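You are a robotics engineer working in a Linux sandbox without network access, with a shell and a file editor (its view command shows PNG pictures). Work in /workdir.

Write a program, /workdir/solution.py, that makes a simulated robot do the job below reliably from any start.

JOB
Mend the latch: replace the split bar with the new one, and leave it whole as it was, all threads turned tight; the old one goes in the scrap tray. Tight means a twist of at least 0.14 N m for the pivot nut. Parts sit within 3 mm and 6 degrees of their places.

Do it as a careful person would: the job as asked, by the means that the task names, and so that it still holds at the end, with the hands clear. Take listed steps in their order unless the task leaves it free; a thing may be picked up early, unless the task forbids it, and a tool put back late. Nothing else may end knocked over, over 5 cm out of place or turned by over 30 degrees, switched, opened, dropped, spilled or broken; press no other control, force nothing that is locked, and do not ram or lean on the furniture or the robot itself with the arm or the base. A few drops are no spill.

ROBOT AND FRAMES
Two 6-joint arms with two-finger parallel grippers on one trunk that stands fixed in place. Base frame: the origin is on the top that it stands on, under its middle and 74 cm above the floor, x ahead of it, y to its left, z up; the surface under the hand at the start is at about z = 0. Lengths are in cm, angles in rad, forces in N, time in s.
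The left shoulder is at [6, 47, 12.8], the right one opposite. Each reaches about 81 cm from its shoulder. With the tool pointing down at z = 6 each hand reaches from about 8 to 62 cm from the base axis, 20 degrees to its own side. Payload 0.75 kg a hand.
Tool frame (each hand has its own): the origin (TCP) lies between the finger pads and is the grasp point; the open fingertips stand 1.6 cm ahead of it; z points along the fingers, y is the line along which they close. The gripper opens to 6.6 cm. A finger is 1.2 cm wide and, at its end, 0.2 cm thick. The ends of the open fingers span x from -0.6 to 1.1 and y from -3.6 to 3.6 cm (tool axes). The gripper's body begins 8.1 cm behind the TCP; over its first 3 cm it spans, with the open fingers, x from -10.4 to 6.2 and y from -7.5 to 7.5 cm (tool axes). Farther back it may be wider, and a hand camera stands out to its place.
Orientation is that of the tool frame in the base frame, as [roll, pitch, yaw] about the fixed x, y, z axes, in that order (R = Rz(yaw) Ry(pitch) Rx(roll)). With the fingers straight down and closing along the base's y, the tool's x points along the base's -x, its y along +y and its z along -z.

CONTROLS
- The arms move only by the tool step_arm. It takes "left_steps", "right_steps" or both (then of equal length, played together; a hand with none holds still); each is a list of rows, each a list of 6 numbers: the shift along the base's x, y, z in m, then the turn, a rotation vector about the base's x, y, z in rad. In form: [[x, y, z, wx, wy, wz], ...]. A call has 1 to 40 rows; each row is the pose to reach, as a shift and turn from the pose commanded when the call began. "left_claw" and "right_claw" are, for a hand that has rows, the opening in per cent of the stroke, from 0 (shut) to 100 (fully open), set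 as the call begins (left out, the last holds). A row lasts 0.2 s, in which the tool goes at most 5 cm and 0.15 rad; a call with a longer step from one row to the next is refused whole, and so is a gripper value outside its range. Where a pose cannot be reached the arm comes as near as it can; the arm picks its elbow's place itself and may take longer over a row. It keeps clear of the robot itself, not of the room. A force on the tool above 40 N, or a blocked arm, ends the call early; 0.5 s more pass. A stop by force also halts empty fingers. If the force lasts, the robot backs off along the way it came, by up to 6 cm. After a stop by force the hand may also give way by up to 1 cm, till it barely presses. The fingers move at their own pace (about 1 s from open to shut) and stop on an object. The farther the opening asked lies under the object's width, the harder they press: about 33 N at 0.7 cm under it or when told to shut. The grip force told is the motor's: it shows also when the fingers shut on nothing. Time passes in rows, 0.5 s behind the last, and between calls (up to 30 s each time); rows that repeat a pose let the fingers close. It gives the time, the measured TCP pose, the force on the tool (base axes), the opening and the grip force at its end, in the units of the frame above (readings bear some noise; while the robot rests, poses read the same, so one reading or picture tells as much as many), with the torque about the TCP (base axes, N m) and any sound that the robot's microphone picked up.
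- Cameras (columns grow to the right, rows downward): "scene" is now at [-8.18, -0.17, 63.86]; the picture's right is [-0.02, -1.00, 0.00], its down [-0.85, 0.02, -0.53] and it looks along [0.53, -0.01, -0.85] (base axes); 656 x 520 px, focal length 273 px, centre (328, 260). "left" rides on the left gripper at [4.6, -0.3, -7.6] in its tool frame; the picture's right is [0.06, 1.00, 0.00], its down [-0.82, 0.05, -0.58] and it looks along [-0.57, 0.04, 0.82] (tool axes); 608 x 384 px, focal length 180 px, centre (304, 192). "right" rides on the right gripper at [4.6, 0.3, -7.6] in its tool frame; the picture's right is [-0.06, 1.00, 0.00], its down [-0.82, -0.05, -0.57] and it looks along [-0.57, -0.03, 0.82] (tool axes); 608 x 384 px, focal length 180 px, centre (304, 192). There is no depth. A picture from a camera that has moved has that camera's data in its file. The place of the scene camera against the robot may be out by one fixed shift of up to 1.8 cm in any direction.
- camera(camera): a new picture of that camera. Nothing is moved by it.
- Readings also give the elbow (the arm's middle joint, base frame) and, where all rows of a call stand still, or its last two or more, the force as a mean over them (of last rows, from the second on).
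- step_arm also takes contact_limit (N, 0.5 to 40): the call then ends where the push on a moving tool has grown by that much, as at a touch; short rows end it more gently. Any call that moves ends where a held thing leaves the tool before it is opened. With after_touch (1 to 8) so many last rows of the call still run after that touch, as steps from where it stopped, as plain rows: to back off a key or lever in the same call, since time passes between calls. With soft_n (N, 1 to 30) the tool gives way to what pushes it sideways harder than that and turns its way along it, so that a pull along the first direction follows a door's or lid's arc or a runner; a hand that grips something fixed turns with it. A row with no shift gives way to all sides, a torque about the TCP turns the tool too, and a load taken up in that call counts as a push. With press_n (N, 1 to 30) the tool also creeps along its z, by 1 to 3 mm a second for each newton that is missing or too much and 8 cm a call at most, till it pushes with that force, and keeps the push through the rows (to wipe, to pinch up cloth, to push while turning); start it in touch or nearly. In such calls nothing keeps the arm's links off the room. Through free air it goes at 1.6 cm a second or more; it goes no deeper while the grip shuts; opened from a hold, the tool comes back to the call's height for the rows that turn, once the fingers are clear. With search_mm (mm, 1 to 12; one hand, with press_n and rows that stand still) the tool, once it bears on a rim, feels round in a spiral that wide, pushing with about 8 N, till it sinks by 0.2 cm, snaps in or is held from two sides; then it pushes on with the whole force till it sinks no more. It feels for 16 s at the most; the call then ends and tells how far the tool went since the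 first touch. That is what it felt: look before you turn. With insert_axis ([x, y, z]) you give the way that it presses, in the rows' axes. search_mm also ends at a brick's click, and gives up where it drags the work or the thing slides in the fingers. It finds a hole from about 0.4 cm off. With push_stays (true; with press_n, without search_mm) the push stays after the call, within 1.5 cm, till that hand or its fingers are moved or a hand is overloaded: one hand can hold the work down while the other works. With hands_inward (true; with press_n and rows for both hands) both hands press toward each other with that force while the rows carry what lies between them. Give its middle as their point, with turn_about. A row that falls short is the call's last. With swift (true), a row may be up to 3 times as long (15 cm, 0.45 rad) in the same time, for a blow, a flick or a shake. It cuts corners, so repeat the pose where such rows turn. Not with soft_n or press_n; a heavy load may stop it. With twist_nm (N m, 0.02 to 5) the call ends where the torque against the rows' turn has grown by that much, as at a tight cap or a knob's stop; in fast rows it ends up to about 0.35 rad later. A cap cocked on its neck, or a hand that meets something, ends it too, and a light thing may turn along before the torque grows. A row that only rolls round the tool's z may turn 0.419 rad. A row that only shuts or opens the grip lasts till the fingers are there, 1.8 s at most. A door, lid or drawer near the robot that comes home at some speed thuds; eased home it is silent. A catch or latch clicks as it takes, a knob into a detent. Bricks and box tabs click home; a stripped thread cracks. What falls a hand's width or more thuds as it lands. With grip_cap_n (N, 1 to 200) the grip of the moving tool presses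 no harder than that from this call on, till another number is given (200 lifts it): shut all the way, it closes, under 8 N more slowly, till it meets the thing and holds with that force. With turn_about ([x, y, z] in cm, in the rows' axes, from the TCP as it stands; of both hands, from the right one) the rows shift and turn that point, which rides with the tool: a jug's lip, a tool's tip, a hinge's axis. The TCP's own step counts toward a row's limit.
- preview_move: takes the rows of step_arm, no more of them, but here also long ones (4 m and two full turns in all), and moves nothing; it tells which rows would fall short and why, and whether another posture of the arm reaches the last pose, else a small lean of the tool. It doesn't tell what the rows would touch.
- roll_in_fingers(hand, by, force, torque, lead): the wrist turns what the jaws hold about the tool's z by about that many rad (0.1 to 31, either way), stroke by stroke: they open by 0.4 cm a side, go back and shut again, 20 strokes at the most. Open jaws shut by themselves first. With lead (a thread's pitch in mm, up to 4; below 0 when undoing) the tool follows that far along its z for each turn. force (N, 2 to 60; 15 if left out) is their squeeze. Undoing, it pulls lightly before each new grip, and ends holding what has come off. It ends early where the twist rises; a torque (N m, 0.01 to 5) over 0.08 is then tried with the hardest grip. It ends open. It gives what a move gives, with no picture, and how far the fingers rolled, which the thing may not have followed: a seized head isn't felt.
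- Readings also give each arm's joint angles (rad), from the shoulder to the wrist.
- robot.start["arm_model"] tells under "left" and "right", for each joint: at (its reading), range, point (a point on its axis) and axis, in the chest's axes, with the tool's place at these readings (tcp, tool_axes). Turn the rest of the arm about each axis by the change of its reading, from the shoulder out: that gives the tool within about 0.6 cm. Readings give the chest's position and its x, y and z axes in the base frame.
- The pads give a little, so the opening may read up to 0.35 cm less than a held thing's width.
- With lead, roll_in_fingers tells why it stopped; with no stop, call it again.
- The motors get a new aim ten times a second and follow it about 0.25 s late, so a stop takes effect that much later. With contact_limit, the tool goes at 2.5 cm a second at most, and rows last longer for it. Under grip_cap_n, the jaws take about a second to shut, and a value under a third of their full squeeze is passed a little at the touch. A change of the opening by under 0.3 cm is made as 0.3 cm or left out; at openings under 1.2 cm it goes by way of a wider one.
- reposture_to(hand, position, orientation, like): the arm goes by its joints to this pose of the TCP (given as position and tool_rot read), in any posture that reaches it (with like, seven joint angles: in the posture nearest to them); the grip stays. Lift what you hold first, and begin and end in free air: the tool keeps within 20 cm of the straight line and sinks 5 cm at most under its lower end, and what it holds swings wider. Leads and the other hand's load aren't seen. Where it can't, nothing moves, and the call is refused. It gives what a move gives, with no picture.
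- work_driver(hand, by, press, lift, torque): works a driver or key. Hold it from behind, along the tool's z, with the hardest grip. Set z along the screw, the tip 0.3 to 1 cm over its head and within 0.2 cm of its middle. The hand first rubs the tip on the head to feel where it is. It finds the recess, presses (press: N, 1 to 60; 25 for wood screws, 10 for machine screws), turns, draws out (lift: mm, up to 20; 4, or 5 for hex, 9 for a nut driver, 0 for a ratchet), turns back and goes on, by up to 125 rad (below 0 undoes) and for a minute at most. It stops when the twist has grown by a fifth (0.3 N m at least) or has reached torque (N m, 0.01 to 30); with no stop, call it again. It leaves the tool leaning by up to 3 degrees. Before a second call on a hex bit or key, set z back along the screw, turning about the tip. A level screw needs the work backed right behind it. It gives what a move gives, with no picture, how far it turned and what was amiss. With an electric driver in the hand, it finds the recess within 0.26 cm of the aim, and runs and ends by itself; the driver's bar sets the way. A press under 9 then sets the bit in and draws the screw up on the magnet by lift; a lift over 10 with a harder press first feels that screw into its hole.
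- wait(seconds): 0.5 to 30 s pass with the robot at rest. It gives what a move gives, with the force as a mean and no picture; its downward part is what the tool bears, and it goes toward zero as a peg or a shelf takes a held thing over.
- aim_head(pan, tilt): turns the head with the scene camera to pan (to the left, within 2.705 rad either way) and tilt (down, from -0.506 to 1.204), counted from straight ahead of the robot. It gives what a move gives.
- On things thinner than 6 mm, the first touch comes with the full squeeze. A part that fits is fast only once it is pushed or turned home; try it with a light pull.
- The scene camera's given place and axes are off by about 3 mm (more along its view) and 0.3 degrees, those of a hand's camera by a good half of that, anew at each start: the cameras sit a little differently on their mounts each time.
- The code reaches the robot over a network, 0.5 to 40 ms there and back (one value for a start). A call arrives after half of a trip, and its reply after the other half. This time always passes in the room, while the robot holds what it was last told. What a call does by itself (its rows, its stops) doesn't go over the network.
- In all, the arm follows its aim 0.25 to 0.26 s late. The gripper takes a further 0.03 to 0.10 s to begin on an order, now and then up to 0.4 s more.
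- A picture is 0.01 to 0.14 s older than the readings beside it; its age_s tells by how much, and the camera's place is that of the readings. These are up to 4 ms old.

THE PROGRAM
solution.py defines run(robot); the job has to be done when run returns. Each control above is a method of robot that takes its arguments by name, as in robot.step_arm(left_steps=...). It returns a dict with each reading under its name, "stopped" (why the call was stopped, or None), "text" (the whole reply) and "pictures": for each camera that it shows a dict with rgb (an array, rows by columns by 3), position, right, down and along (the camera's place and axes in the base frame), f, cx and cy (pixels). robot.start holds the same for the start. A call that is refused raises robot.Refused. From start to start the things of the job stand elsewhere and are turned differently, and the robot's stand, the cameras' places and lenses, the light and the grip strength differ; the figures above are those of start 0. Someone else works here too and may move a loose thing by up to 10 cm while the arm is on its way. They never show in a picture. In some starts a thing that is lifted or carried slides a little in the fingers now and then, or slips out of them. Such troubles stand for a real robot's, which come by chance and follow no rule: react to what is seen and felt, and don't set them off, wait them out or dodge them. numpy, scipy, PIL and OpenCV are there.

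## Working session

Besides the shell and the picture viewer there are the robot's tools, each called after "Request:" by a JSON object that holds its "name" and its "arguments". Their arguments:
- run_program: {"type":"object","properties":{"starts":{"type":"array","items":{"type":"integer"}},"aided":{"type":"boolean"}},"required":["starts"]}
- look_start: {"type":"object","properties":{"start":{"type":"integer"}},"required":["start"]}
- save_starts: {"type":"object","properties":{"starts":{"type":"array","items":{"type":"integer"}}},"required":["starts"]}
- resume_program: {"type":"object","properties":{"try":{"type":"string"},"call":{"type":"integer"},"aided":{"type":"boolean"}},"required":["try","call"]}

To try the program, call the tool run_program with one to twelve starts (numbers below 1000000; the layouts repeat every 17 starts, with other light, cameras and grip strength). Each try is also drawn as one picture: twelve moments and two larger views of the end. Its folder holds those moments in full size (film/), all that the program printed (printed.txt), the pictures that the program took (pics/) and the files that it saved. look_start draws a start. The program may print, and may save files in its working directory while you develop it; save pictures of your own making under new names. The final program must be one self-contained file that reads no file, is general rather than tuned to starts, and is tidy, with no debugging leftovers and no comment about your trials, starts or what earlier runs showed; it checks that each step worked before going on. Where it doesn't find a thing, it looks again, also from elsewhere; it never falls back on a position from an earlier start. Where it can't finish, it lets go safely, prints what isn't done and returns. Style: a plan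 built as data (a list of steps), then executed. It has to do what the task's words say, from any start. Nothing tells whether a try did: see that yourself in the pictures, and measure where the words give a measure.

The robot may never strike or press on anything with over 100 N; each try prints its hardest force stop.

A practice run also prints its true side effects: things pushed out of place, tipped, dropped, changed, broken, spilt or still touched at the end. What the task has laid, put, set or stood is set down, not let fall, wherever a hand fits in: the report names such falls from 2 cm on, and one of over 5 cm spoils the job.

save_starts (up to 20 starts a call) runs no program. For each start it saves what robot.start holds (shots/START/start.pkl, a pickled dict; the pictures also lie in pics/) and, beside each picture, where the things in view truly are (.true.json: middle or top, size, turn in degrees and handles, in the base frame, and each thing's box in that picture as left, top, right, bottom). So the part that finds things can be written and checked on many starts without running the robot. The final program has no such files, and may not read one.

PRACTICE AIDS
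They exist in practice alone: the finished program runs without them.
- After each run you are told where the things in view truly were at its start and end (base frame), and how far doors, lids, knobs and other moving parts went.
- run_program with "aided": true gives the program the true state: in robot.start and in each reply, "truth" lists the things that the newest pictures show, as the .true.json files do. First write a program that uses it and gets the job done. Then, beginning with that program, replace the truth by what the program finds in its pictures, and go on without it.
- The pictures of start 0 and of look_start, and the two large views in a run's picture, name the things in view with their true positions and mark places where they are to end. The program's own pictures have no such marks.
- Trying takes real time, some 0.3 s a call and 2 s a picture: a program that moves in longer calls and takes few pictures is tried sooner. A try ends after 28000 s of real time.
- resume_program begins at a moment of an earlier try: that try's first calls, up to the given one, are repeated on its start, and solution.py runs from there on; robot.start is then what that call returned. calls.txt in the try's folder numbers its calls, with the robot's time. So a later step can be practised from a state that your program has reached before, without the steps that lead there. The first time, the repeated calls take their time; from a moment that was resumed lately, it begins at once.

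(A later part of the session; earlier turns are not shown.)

```bash
cd /workdir && ls -la . src dev | head -100 && wc -l src/*.py && diff -r src dev/src_v33 | head -250
```

```text
.:
total 116
drwxr-xr-x   9 agent agent  4096 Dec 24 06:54 .
drwxr-xr-x  22 root  root   4096 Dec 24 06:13 ..
drwxr-xr-x   7 agent agent  4096 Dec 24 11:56 dev
drwxr-xr-x   2 agent agent  4096 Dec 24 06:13 pics
drwxr-xr-x 108 agent agent  4096 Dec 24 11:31 runs
drwxr-xr-x  19 agent agent  4096 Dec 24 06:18 shots
-rw-r--r--   1 agent agent 79794 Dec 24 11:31 solution.py
drwxr-xr-x   2 agent agent  4096 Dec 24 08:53 src
drwxr-xr-x   3 agent agent  4096 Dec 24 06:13 start0
drwxr-xr-x   2 agent agent  4096 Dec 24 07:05 v

dev:
total 360
drwxr-xr-x 7 agent agent  4096 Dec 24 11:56 .
drwxr-xr-x 9 agent agent  4096 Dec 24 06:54 ..
-rw-r--r-- 1 agent agent  6806 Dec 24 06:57 ba.py
-rw-r--r-- 1 agent agent  9767 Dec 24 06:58 ba_poses.pkl
-rw-r--r-- 1 agent agent  2328 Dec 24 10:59 bm.py
-rw-r--r-- 1 agent agent  8470 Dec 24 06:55 board_fits.pkl
-rw-r--r-- 1 agent agent   778 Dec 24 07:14 build.py
-rw-r--r-- 1 agent agent   986 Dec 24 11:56 cand.py
-rw-r--r-- 1 agent agent   825 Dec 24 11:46 crops.py
-rw-r--r-- 1 agent agent   773 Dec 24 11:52 diffimg.py
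-rw-r--r-- 1 agent agent  1089 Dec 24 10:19 droop.py
-rw-r--r-- 1 agent agent   736 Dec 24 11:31 drops.py
-rw-r--r-- 1 agent agent   831 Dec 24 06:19 e1.py
-rw-r--r-- 1 agent agent   498 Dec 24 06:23 e2.py
-rw-r--r-- 1 agent agent   850 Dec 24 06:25 e3.py
-rw-r--r-- 1 agent agent  1307 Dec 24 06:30 e4.py
-rw-r--r-- 1 agent agent  1184 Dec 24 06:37 e5.py
-rw-r--r-- 1 agent agent  1703 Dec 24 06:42 e6.py
-rw-r--r-- 1 agent agent  1024 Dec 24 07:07 e7.py
-rw-r--r-- 1 agent agent   479 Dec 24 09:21 ed.py
-rw-r--r-- 1 agent agent 73252 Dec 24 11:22 final_v31.py
-rw-r--r-- 1 agent agent    43 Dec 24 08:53 full.py
-rw-r--r-- 1 agent agent  5525 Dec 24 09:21 harness.py
-rw-r--r-- 1 agent agent  2000 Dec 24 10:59 hole.py
-rw-r--r-- 1 agent agent  1116 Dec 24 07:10 id.py
-rw-r--r-- 1 agent agent   838 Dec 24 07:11 id2.py
-rw-r--r-- 1 agent agent   766 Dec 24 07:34 id3.py
-rwxr-xr-x 1 agent agent  1396 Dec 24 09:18 l.py
-rw-r--r-- 1 agent agent  2688 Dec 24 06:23 lib0.py
-rw-r--r-- 1 agent agent   757 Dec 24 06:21 mont.py
-rw-r--r-- 1 agent agent  1330 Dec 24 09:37 n1.py
-rw-r--r-- 1 agent agent  2064 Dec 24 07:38 refit.py
-rwxr-xr-x 1 agent agent   501 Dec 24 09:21 s.sh
-rw-r--r-- 1 agent agent   763 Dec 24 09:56 s1.py
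-rw-r--r-- 1 agent agent  1802 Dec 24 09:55 s2.py
-rw-r--r-- 1 agent agent   653 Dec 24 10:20 shoves.py
-rw-r--r-- 1 agent agent  1026 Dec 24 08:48 show.py
-rw-r--r-- 1 agent agent  3714 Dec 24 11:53 sp.py
drwxr-xr-x 2 agent agent  4096 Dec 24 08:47 src_old1
drwxr-xr-x 2 agent agent  4096 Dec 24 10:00 src_v24
drwxr-xr-x 2 agent agent  4096 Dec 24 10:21 src_v28
drwxr-xr-x 2 agent agent  4096 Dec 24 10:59 src_v30
drwxr-xr-x 2 agent agent  4096 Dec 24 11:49 src_v33
-rw-r--r-- 1 agent agent  1104 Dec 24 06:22 t1.py
-rw-r--r-- 1 agent agent  1030 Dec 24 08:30 t10.py
-rw-r--r-- 1 agent agent   877 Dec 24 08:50 t11.py
-rw-r--r-- 1 agent agent  1190 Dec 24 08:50 t12.py
-rw-r--r-- 1 agent agent  1738 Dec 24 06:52 t2.py
-rw-r--r-- 1 agent agent  1466 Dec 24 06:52 t3.py
-rw-r--r-- 1 agent agent  1360 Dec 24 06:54 t4.py
-rw-r--r-- 1 agent agent  1920 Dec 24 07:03 t5.py
-rw-r--r-- 1 agent agent   975 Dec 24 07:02 t6.py
-rw-r--r-- 1 agent agent  2265 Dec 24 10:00 t7.py
-rw-r--r-- 1 agent agent   363 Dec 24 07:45 t8.py
-rw-r--r-- 1 agent agent  1899 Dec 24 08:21 t9.py
-rw-r--r-- 1 agent agent   329 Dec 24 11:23 undo.py
-rw-r--r-- 1 agent agent  1217 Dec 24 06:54 vt.py
-rw-r--r-- 1 agent agent  1800 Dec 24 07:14 x1.py
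-rw-r--r-- 1 agent agent   961 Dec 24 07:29 x2.py
-rw-r--r-- 1 agent agent   702 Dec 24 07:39 x3.py
-rw-r--r-- 1 agent agent   909 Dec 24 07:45 x4.py
-rw-r--r-- 1 agent agent   855 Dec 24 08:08 x5.py
-rw-r--r-- 1 agent agent  1124 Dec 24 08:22 x6.py
-rw-r--r-- 1 agent agent  1271 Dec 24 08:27 x7.py
-rw-r--r-- 1 agent agent   819 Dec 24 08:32 x8.py
-rw-r--r-- 1 agent agent   268 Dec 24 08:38 x9.py
-rw-r--r-- 1 agent agent   891 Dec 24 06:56 z1.py

src:
total 96
drwxr-xr-x 2 agent agent  4096 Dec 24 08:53 .
drwxr-xr-x 9 agent agent  4096 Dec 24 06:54 ..
-rw-r--r-- 1 agent agent  1926 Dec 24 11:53 a_head.py
-rw-r--r-- 1 agent agent  5806 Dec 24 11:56 b_models.py
-rw-r--r-- 1 agent agent 15071 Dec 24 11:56 c_vision.py
-rw-r--r-- 1 agent agent 11051 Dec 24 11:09 d_arms.py
-rw-r--r-- 1 agent agent 13349 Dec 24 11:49 e_bench.py
-rw-r--r-- 1 agent agent  6938 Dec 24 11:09 f_routes.py
-rw-r--r-- 1 agent agent 11280 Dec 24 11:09 g_skills.py
-rw-r--r-- 1 agent agent  9299 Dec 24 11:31 h_plan.py
   77 src/a_head.py
  123 src/b_models.py
  287 src/c_vision.py
  232 src/d_arms.py
  285 src/e_bench.py
  137 src/f_routes.py
  254 src/g_skills.py
  222 src/h_plan.py
 1617 total
diff -r src/a_head.py dev/src_v33/a_head.py
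10d9
< from scipy.ndimage import binary_dilation
diff -r src/b_models.py dev/src_v33/b_models.py
17d16
< WALNUT_MIX = np.array([[0.2, 0], [0, 5], [0, -5]])  # mainly its purple tinge, which no ground has
25c24
<         self.colour = colour
---
>         self.colour = np.array(COLOURS[colour])
75,83d73
< def tipped(solids, angle):
<     """The model of a part that has fallen over about its x axis, with its middle over the origin."""
<     turn = pose(rotation=rotation((angle, 0, 0)))
<     corners = apply(turn, Model(solids).corners)
<     low, high = corners.min(0), corners.max(0)
<     lie = shifted(turn, -np.append((low + high)[:2] / 2, low[2]))
<     return Model([Solid(apply(lie, solid.corners), solid.colour) for solid in solids])
< 
< 
111,115d100
< TOPPLE = {"tipped staple": 90 * DEG, "tipped nut": 126 * DEG}
< MODELS["tipped staple"] = tipped(MODELS["staple"].solids, TOPPLE["tipped staple"])
< MODELS["tipped nut"] = tipped([lathe(0, 0, [(0, 1.88), (0.35, 1.88)], "walnut"),
<                                lathe(0, 0, [(0.35, 1.5), (2.1, 1.6), (2.5, 1.25)], "walnut")],
<                               TOPPLE["tipped nut"])
diff -r src/c_vision.py dev/src_v33/c_vision.py
75c75
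<             colours[near[hit]] = COLOURS[solid.colour] + np.outer(1 - np.maximum(upward, 0), SIDE_SHADE)
---
>             colours[near[hit]] = solid.colour + np.outer(1 - np.maximum(upward, 0), SIDE_SHADE)
238c238
< def candidates(picture, model, resting, others, carried, near):
---
> def candidates(picture, model, resting, others, carried, count):
241c241
<     `resting` is the thing's pose when it lies centred on the origin; `near` is a likely spot or None.
---
>     `resting` is the thing's pose when it lies centred on the origin.
250,252c250
<     depths, expected = cast(picture, pixels.reshape(-1, 2), others)
<     in_front = binary_dilation(depths.reshape(depth.shape) < 0.6 * depth, iterations=2)
<     seen = picture.inside(pixels) & (depth > 1) & ~in_front
---
>     seen = picture.inside(pixels) & (depth > 1)
255,257c253,255
<     colours = tones(sample(picture.smooth, pixels)) - expected.reshape(*depth.shape, 3)
<     mix = WALNUT_MIX if model.solids[0].colour == "walnut" else np.diag(CHANNEL_WEIGHT)
<     colours = (colours - np.median(colours[seen], axis=0)) * seen[..., None] @ mix
---
>     colours = tones(sample(picture.smooth, pixels))
>     colours -= cast(picture, pixels.reshape(-1, 2), others)[1].reshape(colours.shape)
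>     colours = (colours - np.median(colours[seen], axis=0)) * seen[..., None] * CHANNEL_WEIGHT
264c262,263
<     middle = np.array([28.0, 0.0]) if near is None else near
---
>     middle = np.average(BENCH[seen], axis=0, weights=depth[seen] ** -2)
>     middle = middle if norm(middle - (28, 0)) > 25 else np.array([28.0, 0.0])
273c272
<         drawing = cv2.GaussianBlur(drawing, (0, 0), 1) @ mix
---
>         drawing = cv2.GaussianBlur(drawing * CHANNEL_WEIGHT, (0, 0), 1)
280,282c279
<     if near is not None:
<         best /= 1 + (np.linalg.norm(BENCH - near, axis=-1) / 18) ** 2
<     for _ in range(3):
---
>     for _ in range(count):
diff -r src/e_bench.py dev/src_v33/e_bench.py
9,10c9
< LEAST_OUTLINE = {"board": 60, "tray": 50, "old bar": 40, "new bar": 40,
<                  "staple": 18, "nut": 10, "tipped staple": 18, "tipped nut": 10}
---
> LEAST_OUTLINE = {"board": 60, "tray": 50, "old bar": 40, "new bar": 40, "staple": 18, "nut": 10}
```

```bash
cd /workdir && cat src/a_head.py src/b_models.py
```

```text
"""Mend the door latch: swap the split bar for the new one.

Lengths are in cm and angles in rad. A pose is a 4x4 matrix in the base frame.
The arms' readings are too coarse for the fits, so solid models of the parts
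are laid over the pictures: the latch board tells where a hand truly is, and a
part's outline tells how it lies on the bench or in the fingers.
"""
import cv2
import numpy as np
from scipy.ndimage import binary_dilation
from scipy.spatial import ConvexHull
from scipy.spatial.transform import Rotation

DEG = np.pi / 180
UP = np.array([0.0, 0.0, 1.0])


# ---------------------------------------------------------------- poses

def pose(position=(0, 0, 0), rotation=None):
    result = np.eye(4)
    result[:3, 3] = position
    if rotation is not None:
        result[:3, :3] = rotation
    return result


def rotation(vector):
    return Rotation.from_rotvec(vector).as_matrix()


def rotvec(matrix):
    return Rotation.from_matrix(matrix[:3, :3]).as_rotvec()


def flat(x, y, z=0.0, yaw=0.0):
    """An upright pose."""
    return pose((x, y, z), rotation(UP * yaw))


def inverse(frame):
    return pose(-frame[:3, :3].T @ frame[:3, 3], frame[:3, :3].T)


def apply(frame, points):
    return np.asarray(points, float) @ frame[:3, :3].T + frame[:3, 3]


def shifted(frame, shift):
    return pose(shift) @ frame


def raised(frame, height):
    """The pose lifted to at least this height."""
    return shifted(frame, UP * max(0, height - frame[2, 3]))


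def turned(frame, vector, about):
    """The pose turned by a rotation vector about a point."""
    return pose(about, rotation(vector)) @ pose(-np.asarray(about, float)) @ frame


def heading(frame):
    return np.arctan2(frame[1, 0], frame[0, 0])


def tilt(frame):
    return np.arccos(np.clip(frame[2, 2], -1, 1))


def wrap(angle):
    return (angle + np.pi) % (2 * np.pi) - np.pi


def norm(vector):
    return float(np.linalg.norm(vector))


# ---------------------------------------------------------------- models

# Colours of level faces against the bench: log brightness, log red/green, log green/blue.
COLOURS = {
    "plank": (0.55, -0.06, -0.05),
    "walnut": (-0.2, 0.08, -0.05),
    "beech": (0.2, 0.12, 0.2),
    "dowel": (-0.15, 0.16, 0.25),
    "grey": (0.1, -0.11, -0.15),
    "steel": (0.3, -0.07, -0.08),
    "red": (-0.3, 0.62, -0.1),
    "finger": (-1.0, -0.09, -0.15),
}
SIDE_SHADE = np.array([-0.9, 0.04, 0.08])
CHANNEL_WEIGHT = np.array([1.0, 4.0, 4.0])
WALNUT_MIX = np.array([[0.2, 0], [0, 5], [0, -5]])  # mainly its purple tinge, which no ground has


class Solid:
    """A convex piece of a thing, with points spread along its edges."""

    def __init__(self, corners, colour, spacing=0.25, traced=True):
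        self.corners = np.asarray(corners, float)
        self.colour = colour
        hull = ConvexHull(self.corners)
        self.planes, face = np.unique(hull.equations.round(5), axis=0, return_inverse=True)
        self.centre = self.corners.mean(0)
        self.radius = np.linalg.norm(self.corners - self.centre, axis=1).max()
        rows = []
        for i, j in np.ndindex(hull.neighbors.shape if traced else (0, 0)):
            one, other = face[i], face[hull.neighbors[i, j]]
            if one < other:
                a, b = self.corners[np.delete(hull.simplices[i], j)]
                count = max(1, round(norm(b - a) / spacing))
                rows += [[*(a + (b - a) * (k + 0.5) / count), *((b - a) / count),
                          *self.planes[one, :3], *self.planes[other, :3]] for k in range(count)]
        self.edges = np.array(rows).reshape(-1, 4, 3)


def box(xs, ys, zs, colour, **options):
    return Solid([(x, y, z) for x in xs for y in ys for z in zs], colour, **options)


def lathe(x, y, profile, colour, sides=20, **options):
    """An upright round piece; the profile lists (height, radius)."""
    angles = np.arange(sides) * 2 * np.pi / sides
    return Solid([(x + r * np.cos(a), y + r * np.sin(a), z) for z, r in profile for a in angles],
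                 colour, **options)


class Model:
    """The solids of a thing, and dark seams on it as pairs of end points."""

    def __init__(self, solids, seams=()):
        self.solids = solids
        self.corners = np.vstack([solid.corners for solid in solids])
        rows = []
        for a, b in np.array(seams, float):
            count = round(norm(b - a) / 0.35)
            rows += [[a + (b - a) * (k + 0.5) / count, (b - a) / count] for k in range(count)]
        self.seams = np.array(rows).reshape(-1, 2, 3)


BAR_TOP = 1.48
KNOB = (0, -10.4)


def bar_model(colour):
    return Model([box((-1.4, 1.4), (-25.5, 1.5), (0, BAR_TOP), colour, spacing=0.35),
                  lathe(*KNOB, [(BAR_TOP, 0.65), (2.2, 0.65)], colour, 12),
                  lathe(*KNOB, [(2.2, 0.65), (3.3, 1.2), (4.0, 0.9)], colour)])


def tipped(solids, angle):
    """The model of a part that has fallen over about its x axis, with its middle over the origin."""
    turn = pose(rotation=rotation((angle, 0, 0)))
    corners = apply(turn, Model(solids).corners)
    low, high = corners.min(0), corners.max(0)
    lie = shifted(turn, -np.append((low + high)[:2] / 2, low[2]))
    return Model([Solid(apply(lie, solid.corners), solid.colour) for solid in solids])


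def tray_model():
    rim = [(x * 3.6 + 1.4 * np.cos(a), y * 13.6 + 1.4 * np.sin(a))
           for turn, (x, y) in enumerate(((1, 1), (-1, 1), (-1, -1), (1, -1)))
           for a in (turn + np.array([0, 0.5, 1])) * np.pi / 2]
    walls = [Solid([(x * scale, y * scale, z) for x, y in (rim[k - 1], rim[k]) for z in (0, 3)
                    for scale in (1, 0.99)], "red", spacing=0.6) for k in range(len(rim))]
    return Model(walls + [Solid([(x, y, z) for x, y in rim for z in (0, 0.4)], "red", traced=False)])


# The board's origin is under the stud and the bars' in their holes; the latch points along -y.
MODELS = {
    "board": Model(
        [box((-7.47, 7.47), (-27, 5.5), (0, 2.2), "plank", spacing=0.35),
         box((-5.85, -1.42), (-25.8, -23.45), (2.2, 4.87), "walnut"),
         box((-5.85, 0.4), (-25.8, -23.45), (3.88, 4.87), "walnut"),
         lathe(-2.48, -16, [(2.2, 0.36), (3.35, 0.36)], "dowel", 12),
         lathe(3.72, -16, [(2.2, 0.36), (3.35, 0.36)], "dowel", 12),
         lathe(0, 0, [(2.2, 0.4), (4.7, 0.4)], "steel", 12, traced=False)],
        [((-7.3, y, 2.2), (7.3, y, 2.2)) for y in (-3.66, -12.86, -22.13)]),
    "tray": tray_model(),
    "old bar": bar_model("grey"),
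    "new bar": bar_model("beech"),
    "staple": Model([box((-4.17, 4.17), (-1.18, 1.18), (1.7, 2.7), "walnut"),
                     box((-4.17, -2.0), (-1.18, 1.18), (0, 2.7), "walnut"),
                     box((2.1, 4.17), (-1.18, 1.18), (0, 2.7), "walnut")]),
    "nut": Model([lathe(0, 0, [(0, 1.88), (0.35, 1.88), (2.1, 1.62), (2.5, 1.34)], "walnut", 32)]),
}
TOPPLE = {"tipped staple": 90 * DEG, "tipped nut": 126 * DEG}
MODELS["tipped staple"] = tipped(MODELS["staple"].solids, TOPPLE["tipped staple"])
MODELS["tipped nut"] = tipped([lathe(0, 0, [(0, 1.88), (0.35, 1.88)], "walnut"),
                               lathe(0, 0, [(0.35, 1.5), (2.1, 1.6), (2.5, 1.25)], "walnut")],
                              TOPPLE["tipped nut"])

FINGER_OUTLINE = [(0.7, 0, 1.8), (-0.7, 0, 1.8), (0.7, 0.3, 1.8), (-0.7, 0.3, 1.8),
                  (-3.1, 0.6, -5.2), (-3.1, 3.0, -5.2), (2.1, 2.5, -3.6), (1.5, 0.5, -3.6)]
KNUCKLE_OUTLINE = [(x, y, z) for y in (0.6, 3.4) for x, z in
                   ((2.2, -3.4), (2.7, -4.5), (2.4, -5.8), (1.4, -7.5), (-2.6, -7.5), (-2.6, -5))]
FINGERS = {side: Model([Solid(np.array(outline) * (1, side, 1), "finger", traced=False)
                        for outline in (FINGER_OUTLINE, KNUCKLE_OUTLINE)]) for side in (-1, 1)}
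```

```bash
cd /workdir && cat src/c_vision.py
```

```text
# ---------------------------------------------------------------- vision

class Picture:
    """A picture and its camera, whose axes are right, down and along."""

    def __init__(self, data, camera=None):
        self.rgb = data["rgb"].astype(np.float32) + 6
        self.size = np.array(self.rgb.shape[1::-1])
        self.f = data["f"]
        self.middle = np.array([data["cx"], data["cy"]]) - 0.5
        axes = np.column_stack([data["right"], data["down"], data["along"]])
        self.camera = camera if camera is not None else pose(
            data["position"], Rotation.from_matrix(axes).as_matrix())
        self.smooth = cv2.GaussianBlur(self.rgb, (0, 0), 0.8)
        self.cache = {}

    def project(self, points):
        local = (points - self.camera[:3, 3]) @ self.camera[:3, :3]
        depth = np.maximum(local[..., 2:], 0.5)
        return self.middle + self.f * local[..., :2] / depth, depth[..., 0]

    def rays(self, pixels):
        local = np.column_stack([(pixels - self.middle) / self.f, np.ones(len(pixels))])
        return local @ self.camera[:3, :3].T

    def inside(self, pixels, margin=4):
        return np.all((pixels > margin) & (pixels < self.size - 1 - margin), axis=-1)

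    def slopes(self, blur):
        """Colour gradients and a dark-line response, about one for a unit step."""
        if blur not in self.cache:
            colours = cv2.GaussianBlur(tones(self.smooth), (0, 0), blur)
            gain = 2.5 * np.hypot(blur, 1.2)
            slopes = [cv2.Sobel(colours, cv2.CV_32F, *order, ksize=3) * (gain / 8)
                      for order in ((1, 0), (0, 1))]
            line = cv2.Laplacian(colours[..., 0], cv2.CV_32F) * (gain ** 3 / 6)
            self.cache[blur] = np.dstack(slopes + [line])
        return self.cache[blur]


def tones(rgb):
    red, green, blue = np.moveaxis(np.log(rgb), -1, 0)
    return np.stack([(red + green + blue) / 3, red - green, green - blue], -1)


def sample(image, pixels):
    grid = pixels.astype(np.float32)
    return cv2.remap(image, grid[..., 0], grid[..., 1], cv2.INTER_LINEAR,
                     borderMode=cv2.BORDER_REPLICATE)


def cast(picture, pixels, things):
    """Depth and expected colour at these pixels; things are (model, pose) pairs."""
    rays = picture.rays(pixels)
    depths = np.full(len(rays), np.inf)
    colours = np.zeros((len(rays), 3))
    for model, place in things:
        origin = apply(inverse(place), picture.camera[:3, 3])
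        local = rays @ place[:3, :3]
        units = local / np.linalg.norm(local, axis=1, keepdims=True)
        for solid in model.solids:
            offset = solid.centre - origin
            near = np.flatnonzero(offset @ offset - (units @ offset) ** 2 < solid.radius ** 2)
            if not len(near):
                continue
            rate = local[near] @ solid.planes[:, :3].T
            rate[np.abs(rate) < 1e-9] = 1e-9
            reach = -(solid.planes[:, :3] @ origin + solid.planes[:, 3]) / rate
            entries = np.where(rate < 0, reach, -np.inf)
            entry, leave = entries.max(1), np.where(rate > 0, reach, np.inf).min(1)
            hit = (entry < leave) & (entry > 0) & (entry < depths[near])
            upward = solid.planes[entries.argmax(1)[hit], :3] @ place[2, :3]
            depths[near[hit]] = entry[hit]
            colours[near[hit]] = COLOURS[solid.colour] + np.outer(1 - np.maximum(upward, 0), SIDE_SHADE)
    return depths, colours


class Outline:
    """The visible edge points of a thing, each with the colour step expected across it."""

    def __init__(self, picture, model, place, others):
        eye = apply(inverse(place), picture.camera[:3, 3])
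        edges = np.concatenate([solid.edges for solid in model.solids])
        facing = np.einsum("nkj,nj->nk", edges[:, 2:], eye - edges[:, 0]) > 0
        sharp = np.einsum("nj,nj->n", edges[:, 2], edges[:, 3]) < 0.5
        keep = (facing[:, 0] != facing[:, 1]) | (facing.all(1) & sharp)
        local = np.concatenate([edges[keep, :2], model.seams])
        seam = np.arange(len(local)) >= keep.sum()
        points = apply(place, local[:, 0])
        pixels, depth = picture.project(points)
        along = picture.project(apply(place, local.sum(1)))[0] - pixels
        length = np.linalg.norm(along, axis=1) + 1e-9
        normal = along[:, ::-1] * (1, -1) / length[:, None]
        offsets = np.array([-5.0, -1.5, 1.5, 5.0])
        probes = pixels + offsets[:, None, None] * normal
        own, colours = cast(picture, probes.reshape(-1, 2), [(model, place)])
        rest, backdrop = cast(picture, probes.reshape(-1, 2), others)
        colours = np.where((own < rest)[:, None], colours, backdrop).reshape(4, -1, 3)
        slack = 0.15 + np.abs(offsets)[:, None] * 3 * depth / picture.f
        hidden = (np.any(rest.reshape(4, -1) < depth - slack, axis=0)
                  | (cast(picture, pixels, [(model, place)])[0] < depth - 0.1))
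        step, wide_step = (colours[[2, 3]] - colours[[1, 0]]) * CHANNEL_WEIGHT
        contrast = np.linalg.norm(step, axis=1)
        distinct = (contrast > 0.25) & (np.einsum("nk,nk->n", step, step + wide_step) > 0.4 * contrast)
        keep = picture.inside(pixels) & (depth > 1) & ~hidden & np.where(seam, contrast < 0.6, distinct)
        self.local, self.points, self.normal = local[keep, 0], points[keep], normal[keep]
        self.seam = seam[keep]
        self.weight = np.minimum(length[keep] / 5, 1)
        self.direction = step[keep] * CHANNEL_WEIGHT / np.maximum(contrast[keep, None], 0.25)
        self.direction[self.seam] = (1, 0, 0)
        self.contrast = np.where(seam, 0.3, np.clip(0.5 * contrast, 0.2, 0.35))[keep]

    def scores(self, picture, points, blur):
        """How well the picture bears out each of many placings of the points."""
        pixels = picture.project(points)[0]
        index = np.clip(np.rint(pixels), 0, picture.size - 1).astype(int)
        wanted = np.column_stack([self.direction * self.normal[:, :1],
                                  self.direction * self.normal[:, 1:], np.zeros(len(self.seam))])
        wanted[self.seam] = (0, 0, 0, 0, 0, 0, 1)
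        found = np.einsum("hnk,nk->hn", picture.slopes(blur)[index[..., 1], index[..., 0]],
                          (wanted / self.contrast[:, None]).astype(np.float32))
        found = np.tanh(np.maximum(found, -0.3)) * picture.inside(pixels, 0)
        return found @ self.weight / self.weight.sum()

    def measure(self, picture, pixels, reach):
        """The distance from each pixel to its edge along the normal, and that edge's strength."""
        offsets = np.arange(-reach - 2.5, reach + 2.6, 0.5)
        tangent = self.normal[:, ::-1] * (1, -1)
        line = pixels[:, None] + offsets[:, None] * self.normal[:, None]
        profile = sum(sample(picture.smooth, line + k * tangent[:, None]) for k in (-1.5, 0, 1.5))
        red, green, blue = np.moveaxis(profile / profile.mean(1, keepdims=True), -1, 0)
        profile = np.einsum("knm,nk->nm", np.array([(red + green + blue) / 3, red - green,
                                                    green - blue]), self.direction)
        response = np.where(self.seam[:, None],
                            (profile[:, :-8] + profile[:, 8:] - 2 * profile[:, 4:-4]),
                            (profile[:, 6:-2] - profile[:, 2:-6]) * 1.7) / self.contrast[:, None]
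        before, middle, after = response[:, :-2], response[:, 1:-1], response[:, 2:]
        offsets = offsets[5:-5]
        merit = np.tanh(middle / 1.5) * np.exp(-0.5 * (offsets / reach) ** 2)
        merit[(middle < before) | (middle < after)] = 0
        rows, best = np.arange(len(pixels)), merit.argmax(1)
        before, middle, after = before[rows, best], middle[rows, best], after[rows, best]
        nudge = 0.25 * (after - before) / np.maximum(2 * middle - before - after, 1e-6)
        strength = np.where(merit[rows, best] > 0, np.clip((middle - 0.25) / 0.5, 0, 1), 0)
        return offsets[best] + np.clip(nudge, -0.5, 0.5), strength


class Fit:
    """A thing's pose in a picture. Support is the share of its outline that was found."""

    def __init__(self, place, support=0.0, extent=0.0):
        self.pose, self.support, self.extent = place, support, extent


def share(slope, borne, weight):
    """The share of an outline that is borne out, with extra weight on its weakest direction."""
    overall = borne.sum() / weight.sum()
    units = slope / (np.linalg.norm(slope, axis=1, keepdims=True) + 1e-9)
    found = (units.T * borne) @ units + 2 * overall * np.eye(2)
    wanted = (units.T * weight) @ units + 2 * np.eye(2)
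    return 0.7 * overall + 0.3 * np.linalg.eigvals(np.linalg.solve(wanted, found)).real.min()


def fit(picture, model, guess, pivot, spread, others=(), carried=()):
    """Lay a model over a picture.

    The guess may be off by `spread`: shifts along and turns about the axes of
    the pose `pivot`. `others` stay where they are; `carried` move with the model.
    """
    spread = np.asarray(spread, float)

    def motion(change):
        return pivot @ pose(change[:3], rotation(change[3:])) @ inverse(pivot)

    def trace(change):
        move = motion(change)
        return Outline(picture, model, move @ guess,
                       list(others) + [(thing, move @ place) for thing, place in carried])

    def placings(outline, changes):
        points = apply(inverse(pivot) @ guess, outline.local)
        moved = points @ rotation(changes[:, 3:]).transpose(0, 2, 1) + changes[:, None, :3]
        return apply(pivot, moved)

    def refine(change, reaches):
        for reach in reaches:
            outline = trace(change)
            if outline.weight.sum() < 4:
                return Fit(guess), -1.0
            nudged = change + np.vstack([np.zeros(6), np.eye(6) * 1e-4])
            pixels = picture.project(placings(outline, nudged))[0]
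            slope = np.einsum("knj,nj->nk", pixels[1:] - pixels[0], outline.normal) / 1e-4
            distance, strength = outline.measure(picture, pixels[0], reach)
            step = np.zeros(6)
            for scale in (reach, reach / 2, reach / 3, reach / 4):
                miss = distance - slope @ step
                weight = outline.weight * strength / (1 + (miss / scale) ** 2) ** 2 / 1.5
                certainty = slope.T @ (slope * weight[:, None]) + np.diag(spread ** -2)
                step = np.linalg.solve(certainty, slope.T @ (weight * distance) - change / spread ** 2)
            change = change + step
        borne = outline.weight * strength * np.exp(-(miss / 1.5) ** 4)
        result = Fit(motion(change) @ guess, share(slope[:, :2], borne, outline.weight), borne.sum())
        result.change = change; result.debug = (outline, pixels[0], distance, strength, miss)
        return result, result.support - 0.004 * np.sum((change / spread) ** 2)

    starts = [np.zeros(6)]
    outline = trace(starts[0])
    if outline.weight.sum() >= 4:
        random = np.random.default_rng(0)
        changes = random.normal(size=(1500, 6)) * spread
        for blur, width in ((5, 0.4), (3.5, 0.2), (2, 0.1), (1, 0)):
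            scores = (outline.scores(picture, placings(outline, changes), blur)
                      - 0.004 * np.sum((changes / spread) ** 2, axis=1))
            best = changes[np.argsort(-scores)[:25]]
            changes = np.vstack([best, np.repeat(best, 30, axis=0)
                                 + random.normal(size=(750, 6)) * spread * width])
        starts.append(best[0])
    return max((refine(start, (6, 4, 3, 2.5)) for start in starts), key=lambda pair: pair[1])[0]


def hole_support(picture, model, place, others):
    """What the spot for a bar's hole adds to a fit: it must be darker than the wood round it."""
    angles = np.arange(12) * np.pi / 6
    rings = [(r * np.cos(a), r * np.sin(a), BAR_TOP) for r in (0.15, 0.4, 1) for a in angles]
    pixels, depth = picture.project(apply(place, rings))
    hidden = cast(picture, pixels, [(model, place), *others])[0] < depth - 0.3
    if hidden.any() or not picture.inside(pixels).all():
        return 0.0
    light = tones(sample(picture.smooth, pixels[None]))[0, :, 0]
    return 0.06 if np.median(light[24:]) - np.sort(light[:24])[3] > 0.3 else -0.25


CELL = 0.45
BENCH = np.stack(np.meshgrid(np.arange(-4, 62, CELL), np.arange(-62, 48, CELL), indexing="ij"), -1)


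def candidates(picture, model, resting, others, carried, near):
    """The best matches of a thing's drawing with the bench seen from above, as (x, y, yaw).

    `resting` is the thing's pose when it lies centred on the origin; `near` is a likely spot or None.
    """
    def plane(points):
        return picture.project(np.dstack([points, np.full(points.shape[:2], 2.0)]))

    def total(image, kernel):
        return cv2.filter2D(image, -1, kernel, borderType=cv2.BORDER_CONSTANT)

    pixels, depth = plane(BENCH)
    depths, expected = cast(picture, pixels.reshape(-1, 2), others)
    in_front = binary_dilation(depths.reshape(depth.shape) < 0.6 * depth, iterations=2)
    seen = picture.inside(pixels) & (depth > 1) & ~in_front
    if seen.sum() < 500:
        return
    colours = tones(sample(picture.smooth, pixels)) - expected.reshape(*depth.shape, 3)
    mix = WALNUT_MIX if model.solids[0].colour == "walnut" else np.diag(CHANNEL_WEIGHT)
    colours = (colours - np.median(colours[seen], axis=0)) * seen[..., None] @ mix
    layers = np.moveaxis(colours, -1, 0).astype(np.float32)
    energy = np.sum(layers ** 2, axis=0)

    half = np.abs(apply(resting, model.corners)).max(0)[:2]
    reach = int(norm(half + 2) / CELL)
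    offsets = np.moveaxis(np.mgrid[-reach:reach + 1, -reach:reach + 1], 0, -1) * CELL
    middle = np.array([28.0, 0.0]) if near is None else near
    yaws = np.linspace(0, 2 * np.pi, 4 * int(np.clip(1.3 * half.max(), 3, 15)), endpoint=False)
    scores = []
    for yaw in yaws:
        window = (np.abs(offsets @ flat(0, 0, 0, yaw)[:2, :2]) < half + 2).all(-1)
        place = flat(*middle, 0, yaw) @ resting
        things = [(model, place)] + [(thing, place @ seat) for thing, seat in carried]
        drawing = np.zeros(window.shape + (3,))
        drawing[window] = cast(picture, plane(middle + offsets)[0][window], things)[1]
        drawing = cv2.GaussianBlur(drawing, (0, 0), 1) @ mix
        drawing = (drawing - drawing[window].mean(0)) * window[..., None]
        mean = window / window.sum()
        spread = total(energy, mean) - sum(total(layer, mean) ** 2 for layer in layers)
        match = sum(total(layer, drawing[..., k] / window.sum()) for k, layer in enumerate(layers))
        scores.append(2 * match / (spread + np.sum(drawing ** 2) / window.sum()))
    best, choice = np.max(scores, axis=0), np.argmax(scores, axis=0)
    if near is not None:
        best /= 1 + (np.linalg.norm(BENCH - near, axis=-1) / 18) ** 2
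    for _ in range(3):
        cell = np.unravel_index(best.argmax(), best.shape)
        if best[cell] < 0.1:
            return
        yield (*BENCH[cell], yaws[choice[cell]])
        best[np.linalg.norm(BENCH - BENCH[cell], axis=-1) < max(half.max() / 2, 2.5)] = 0
```

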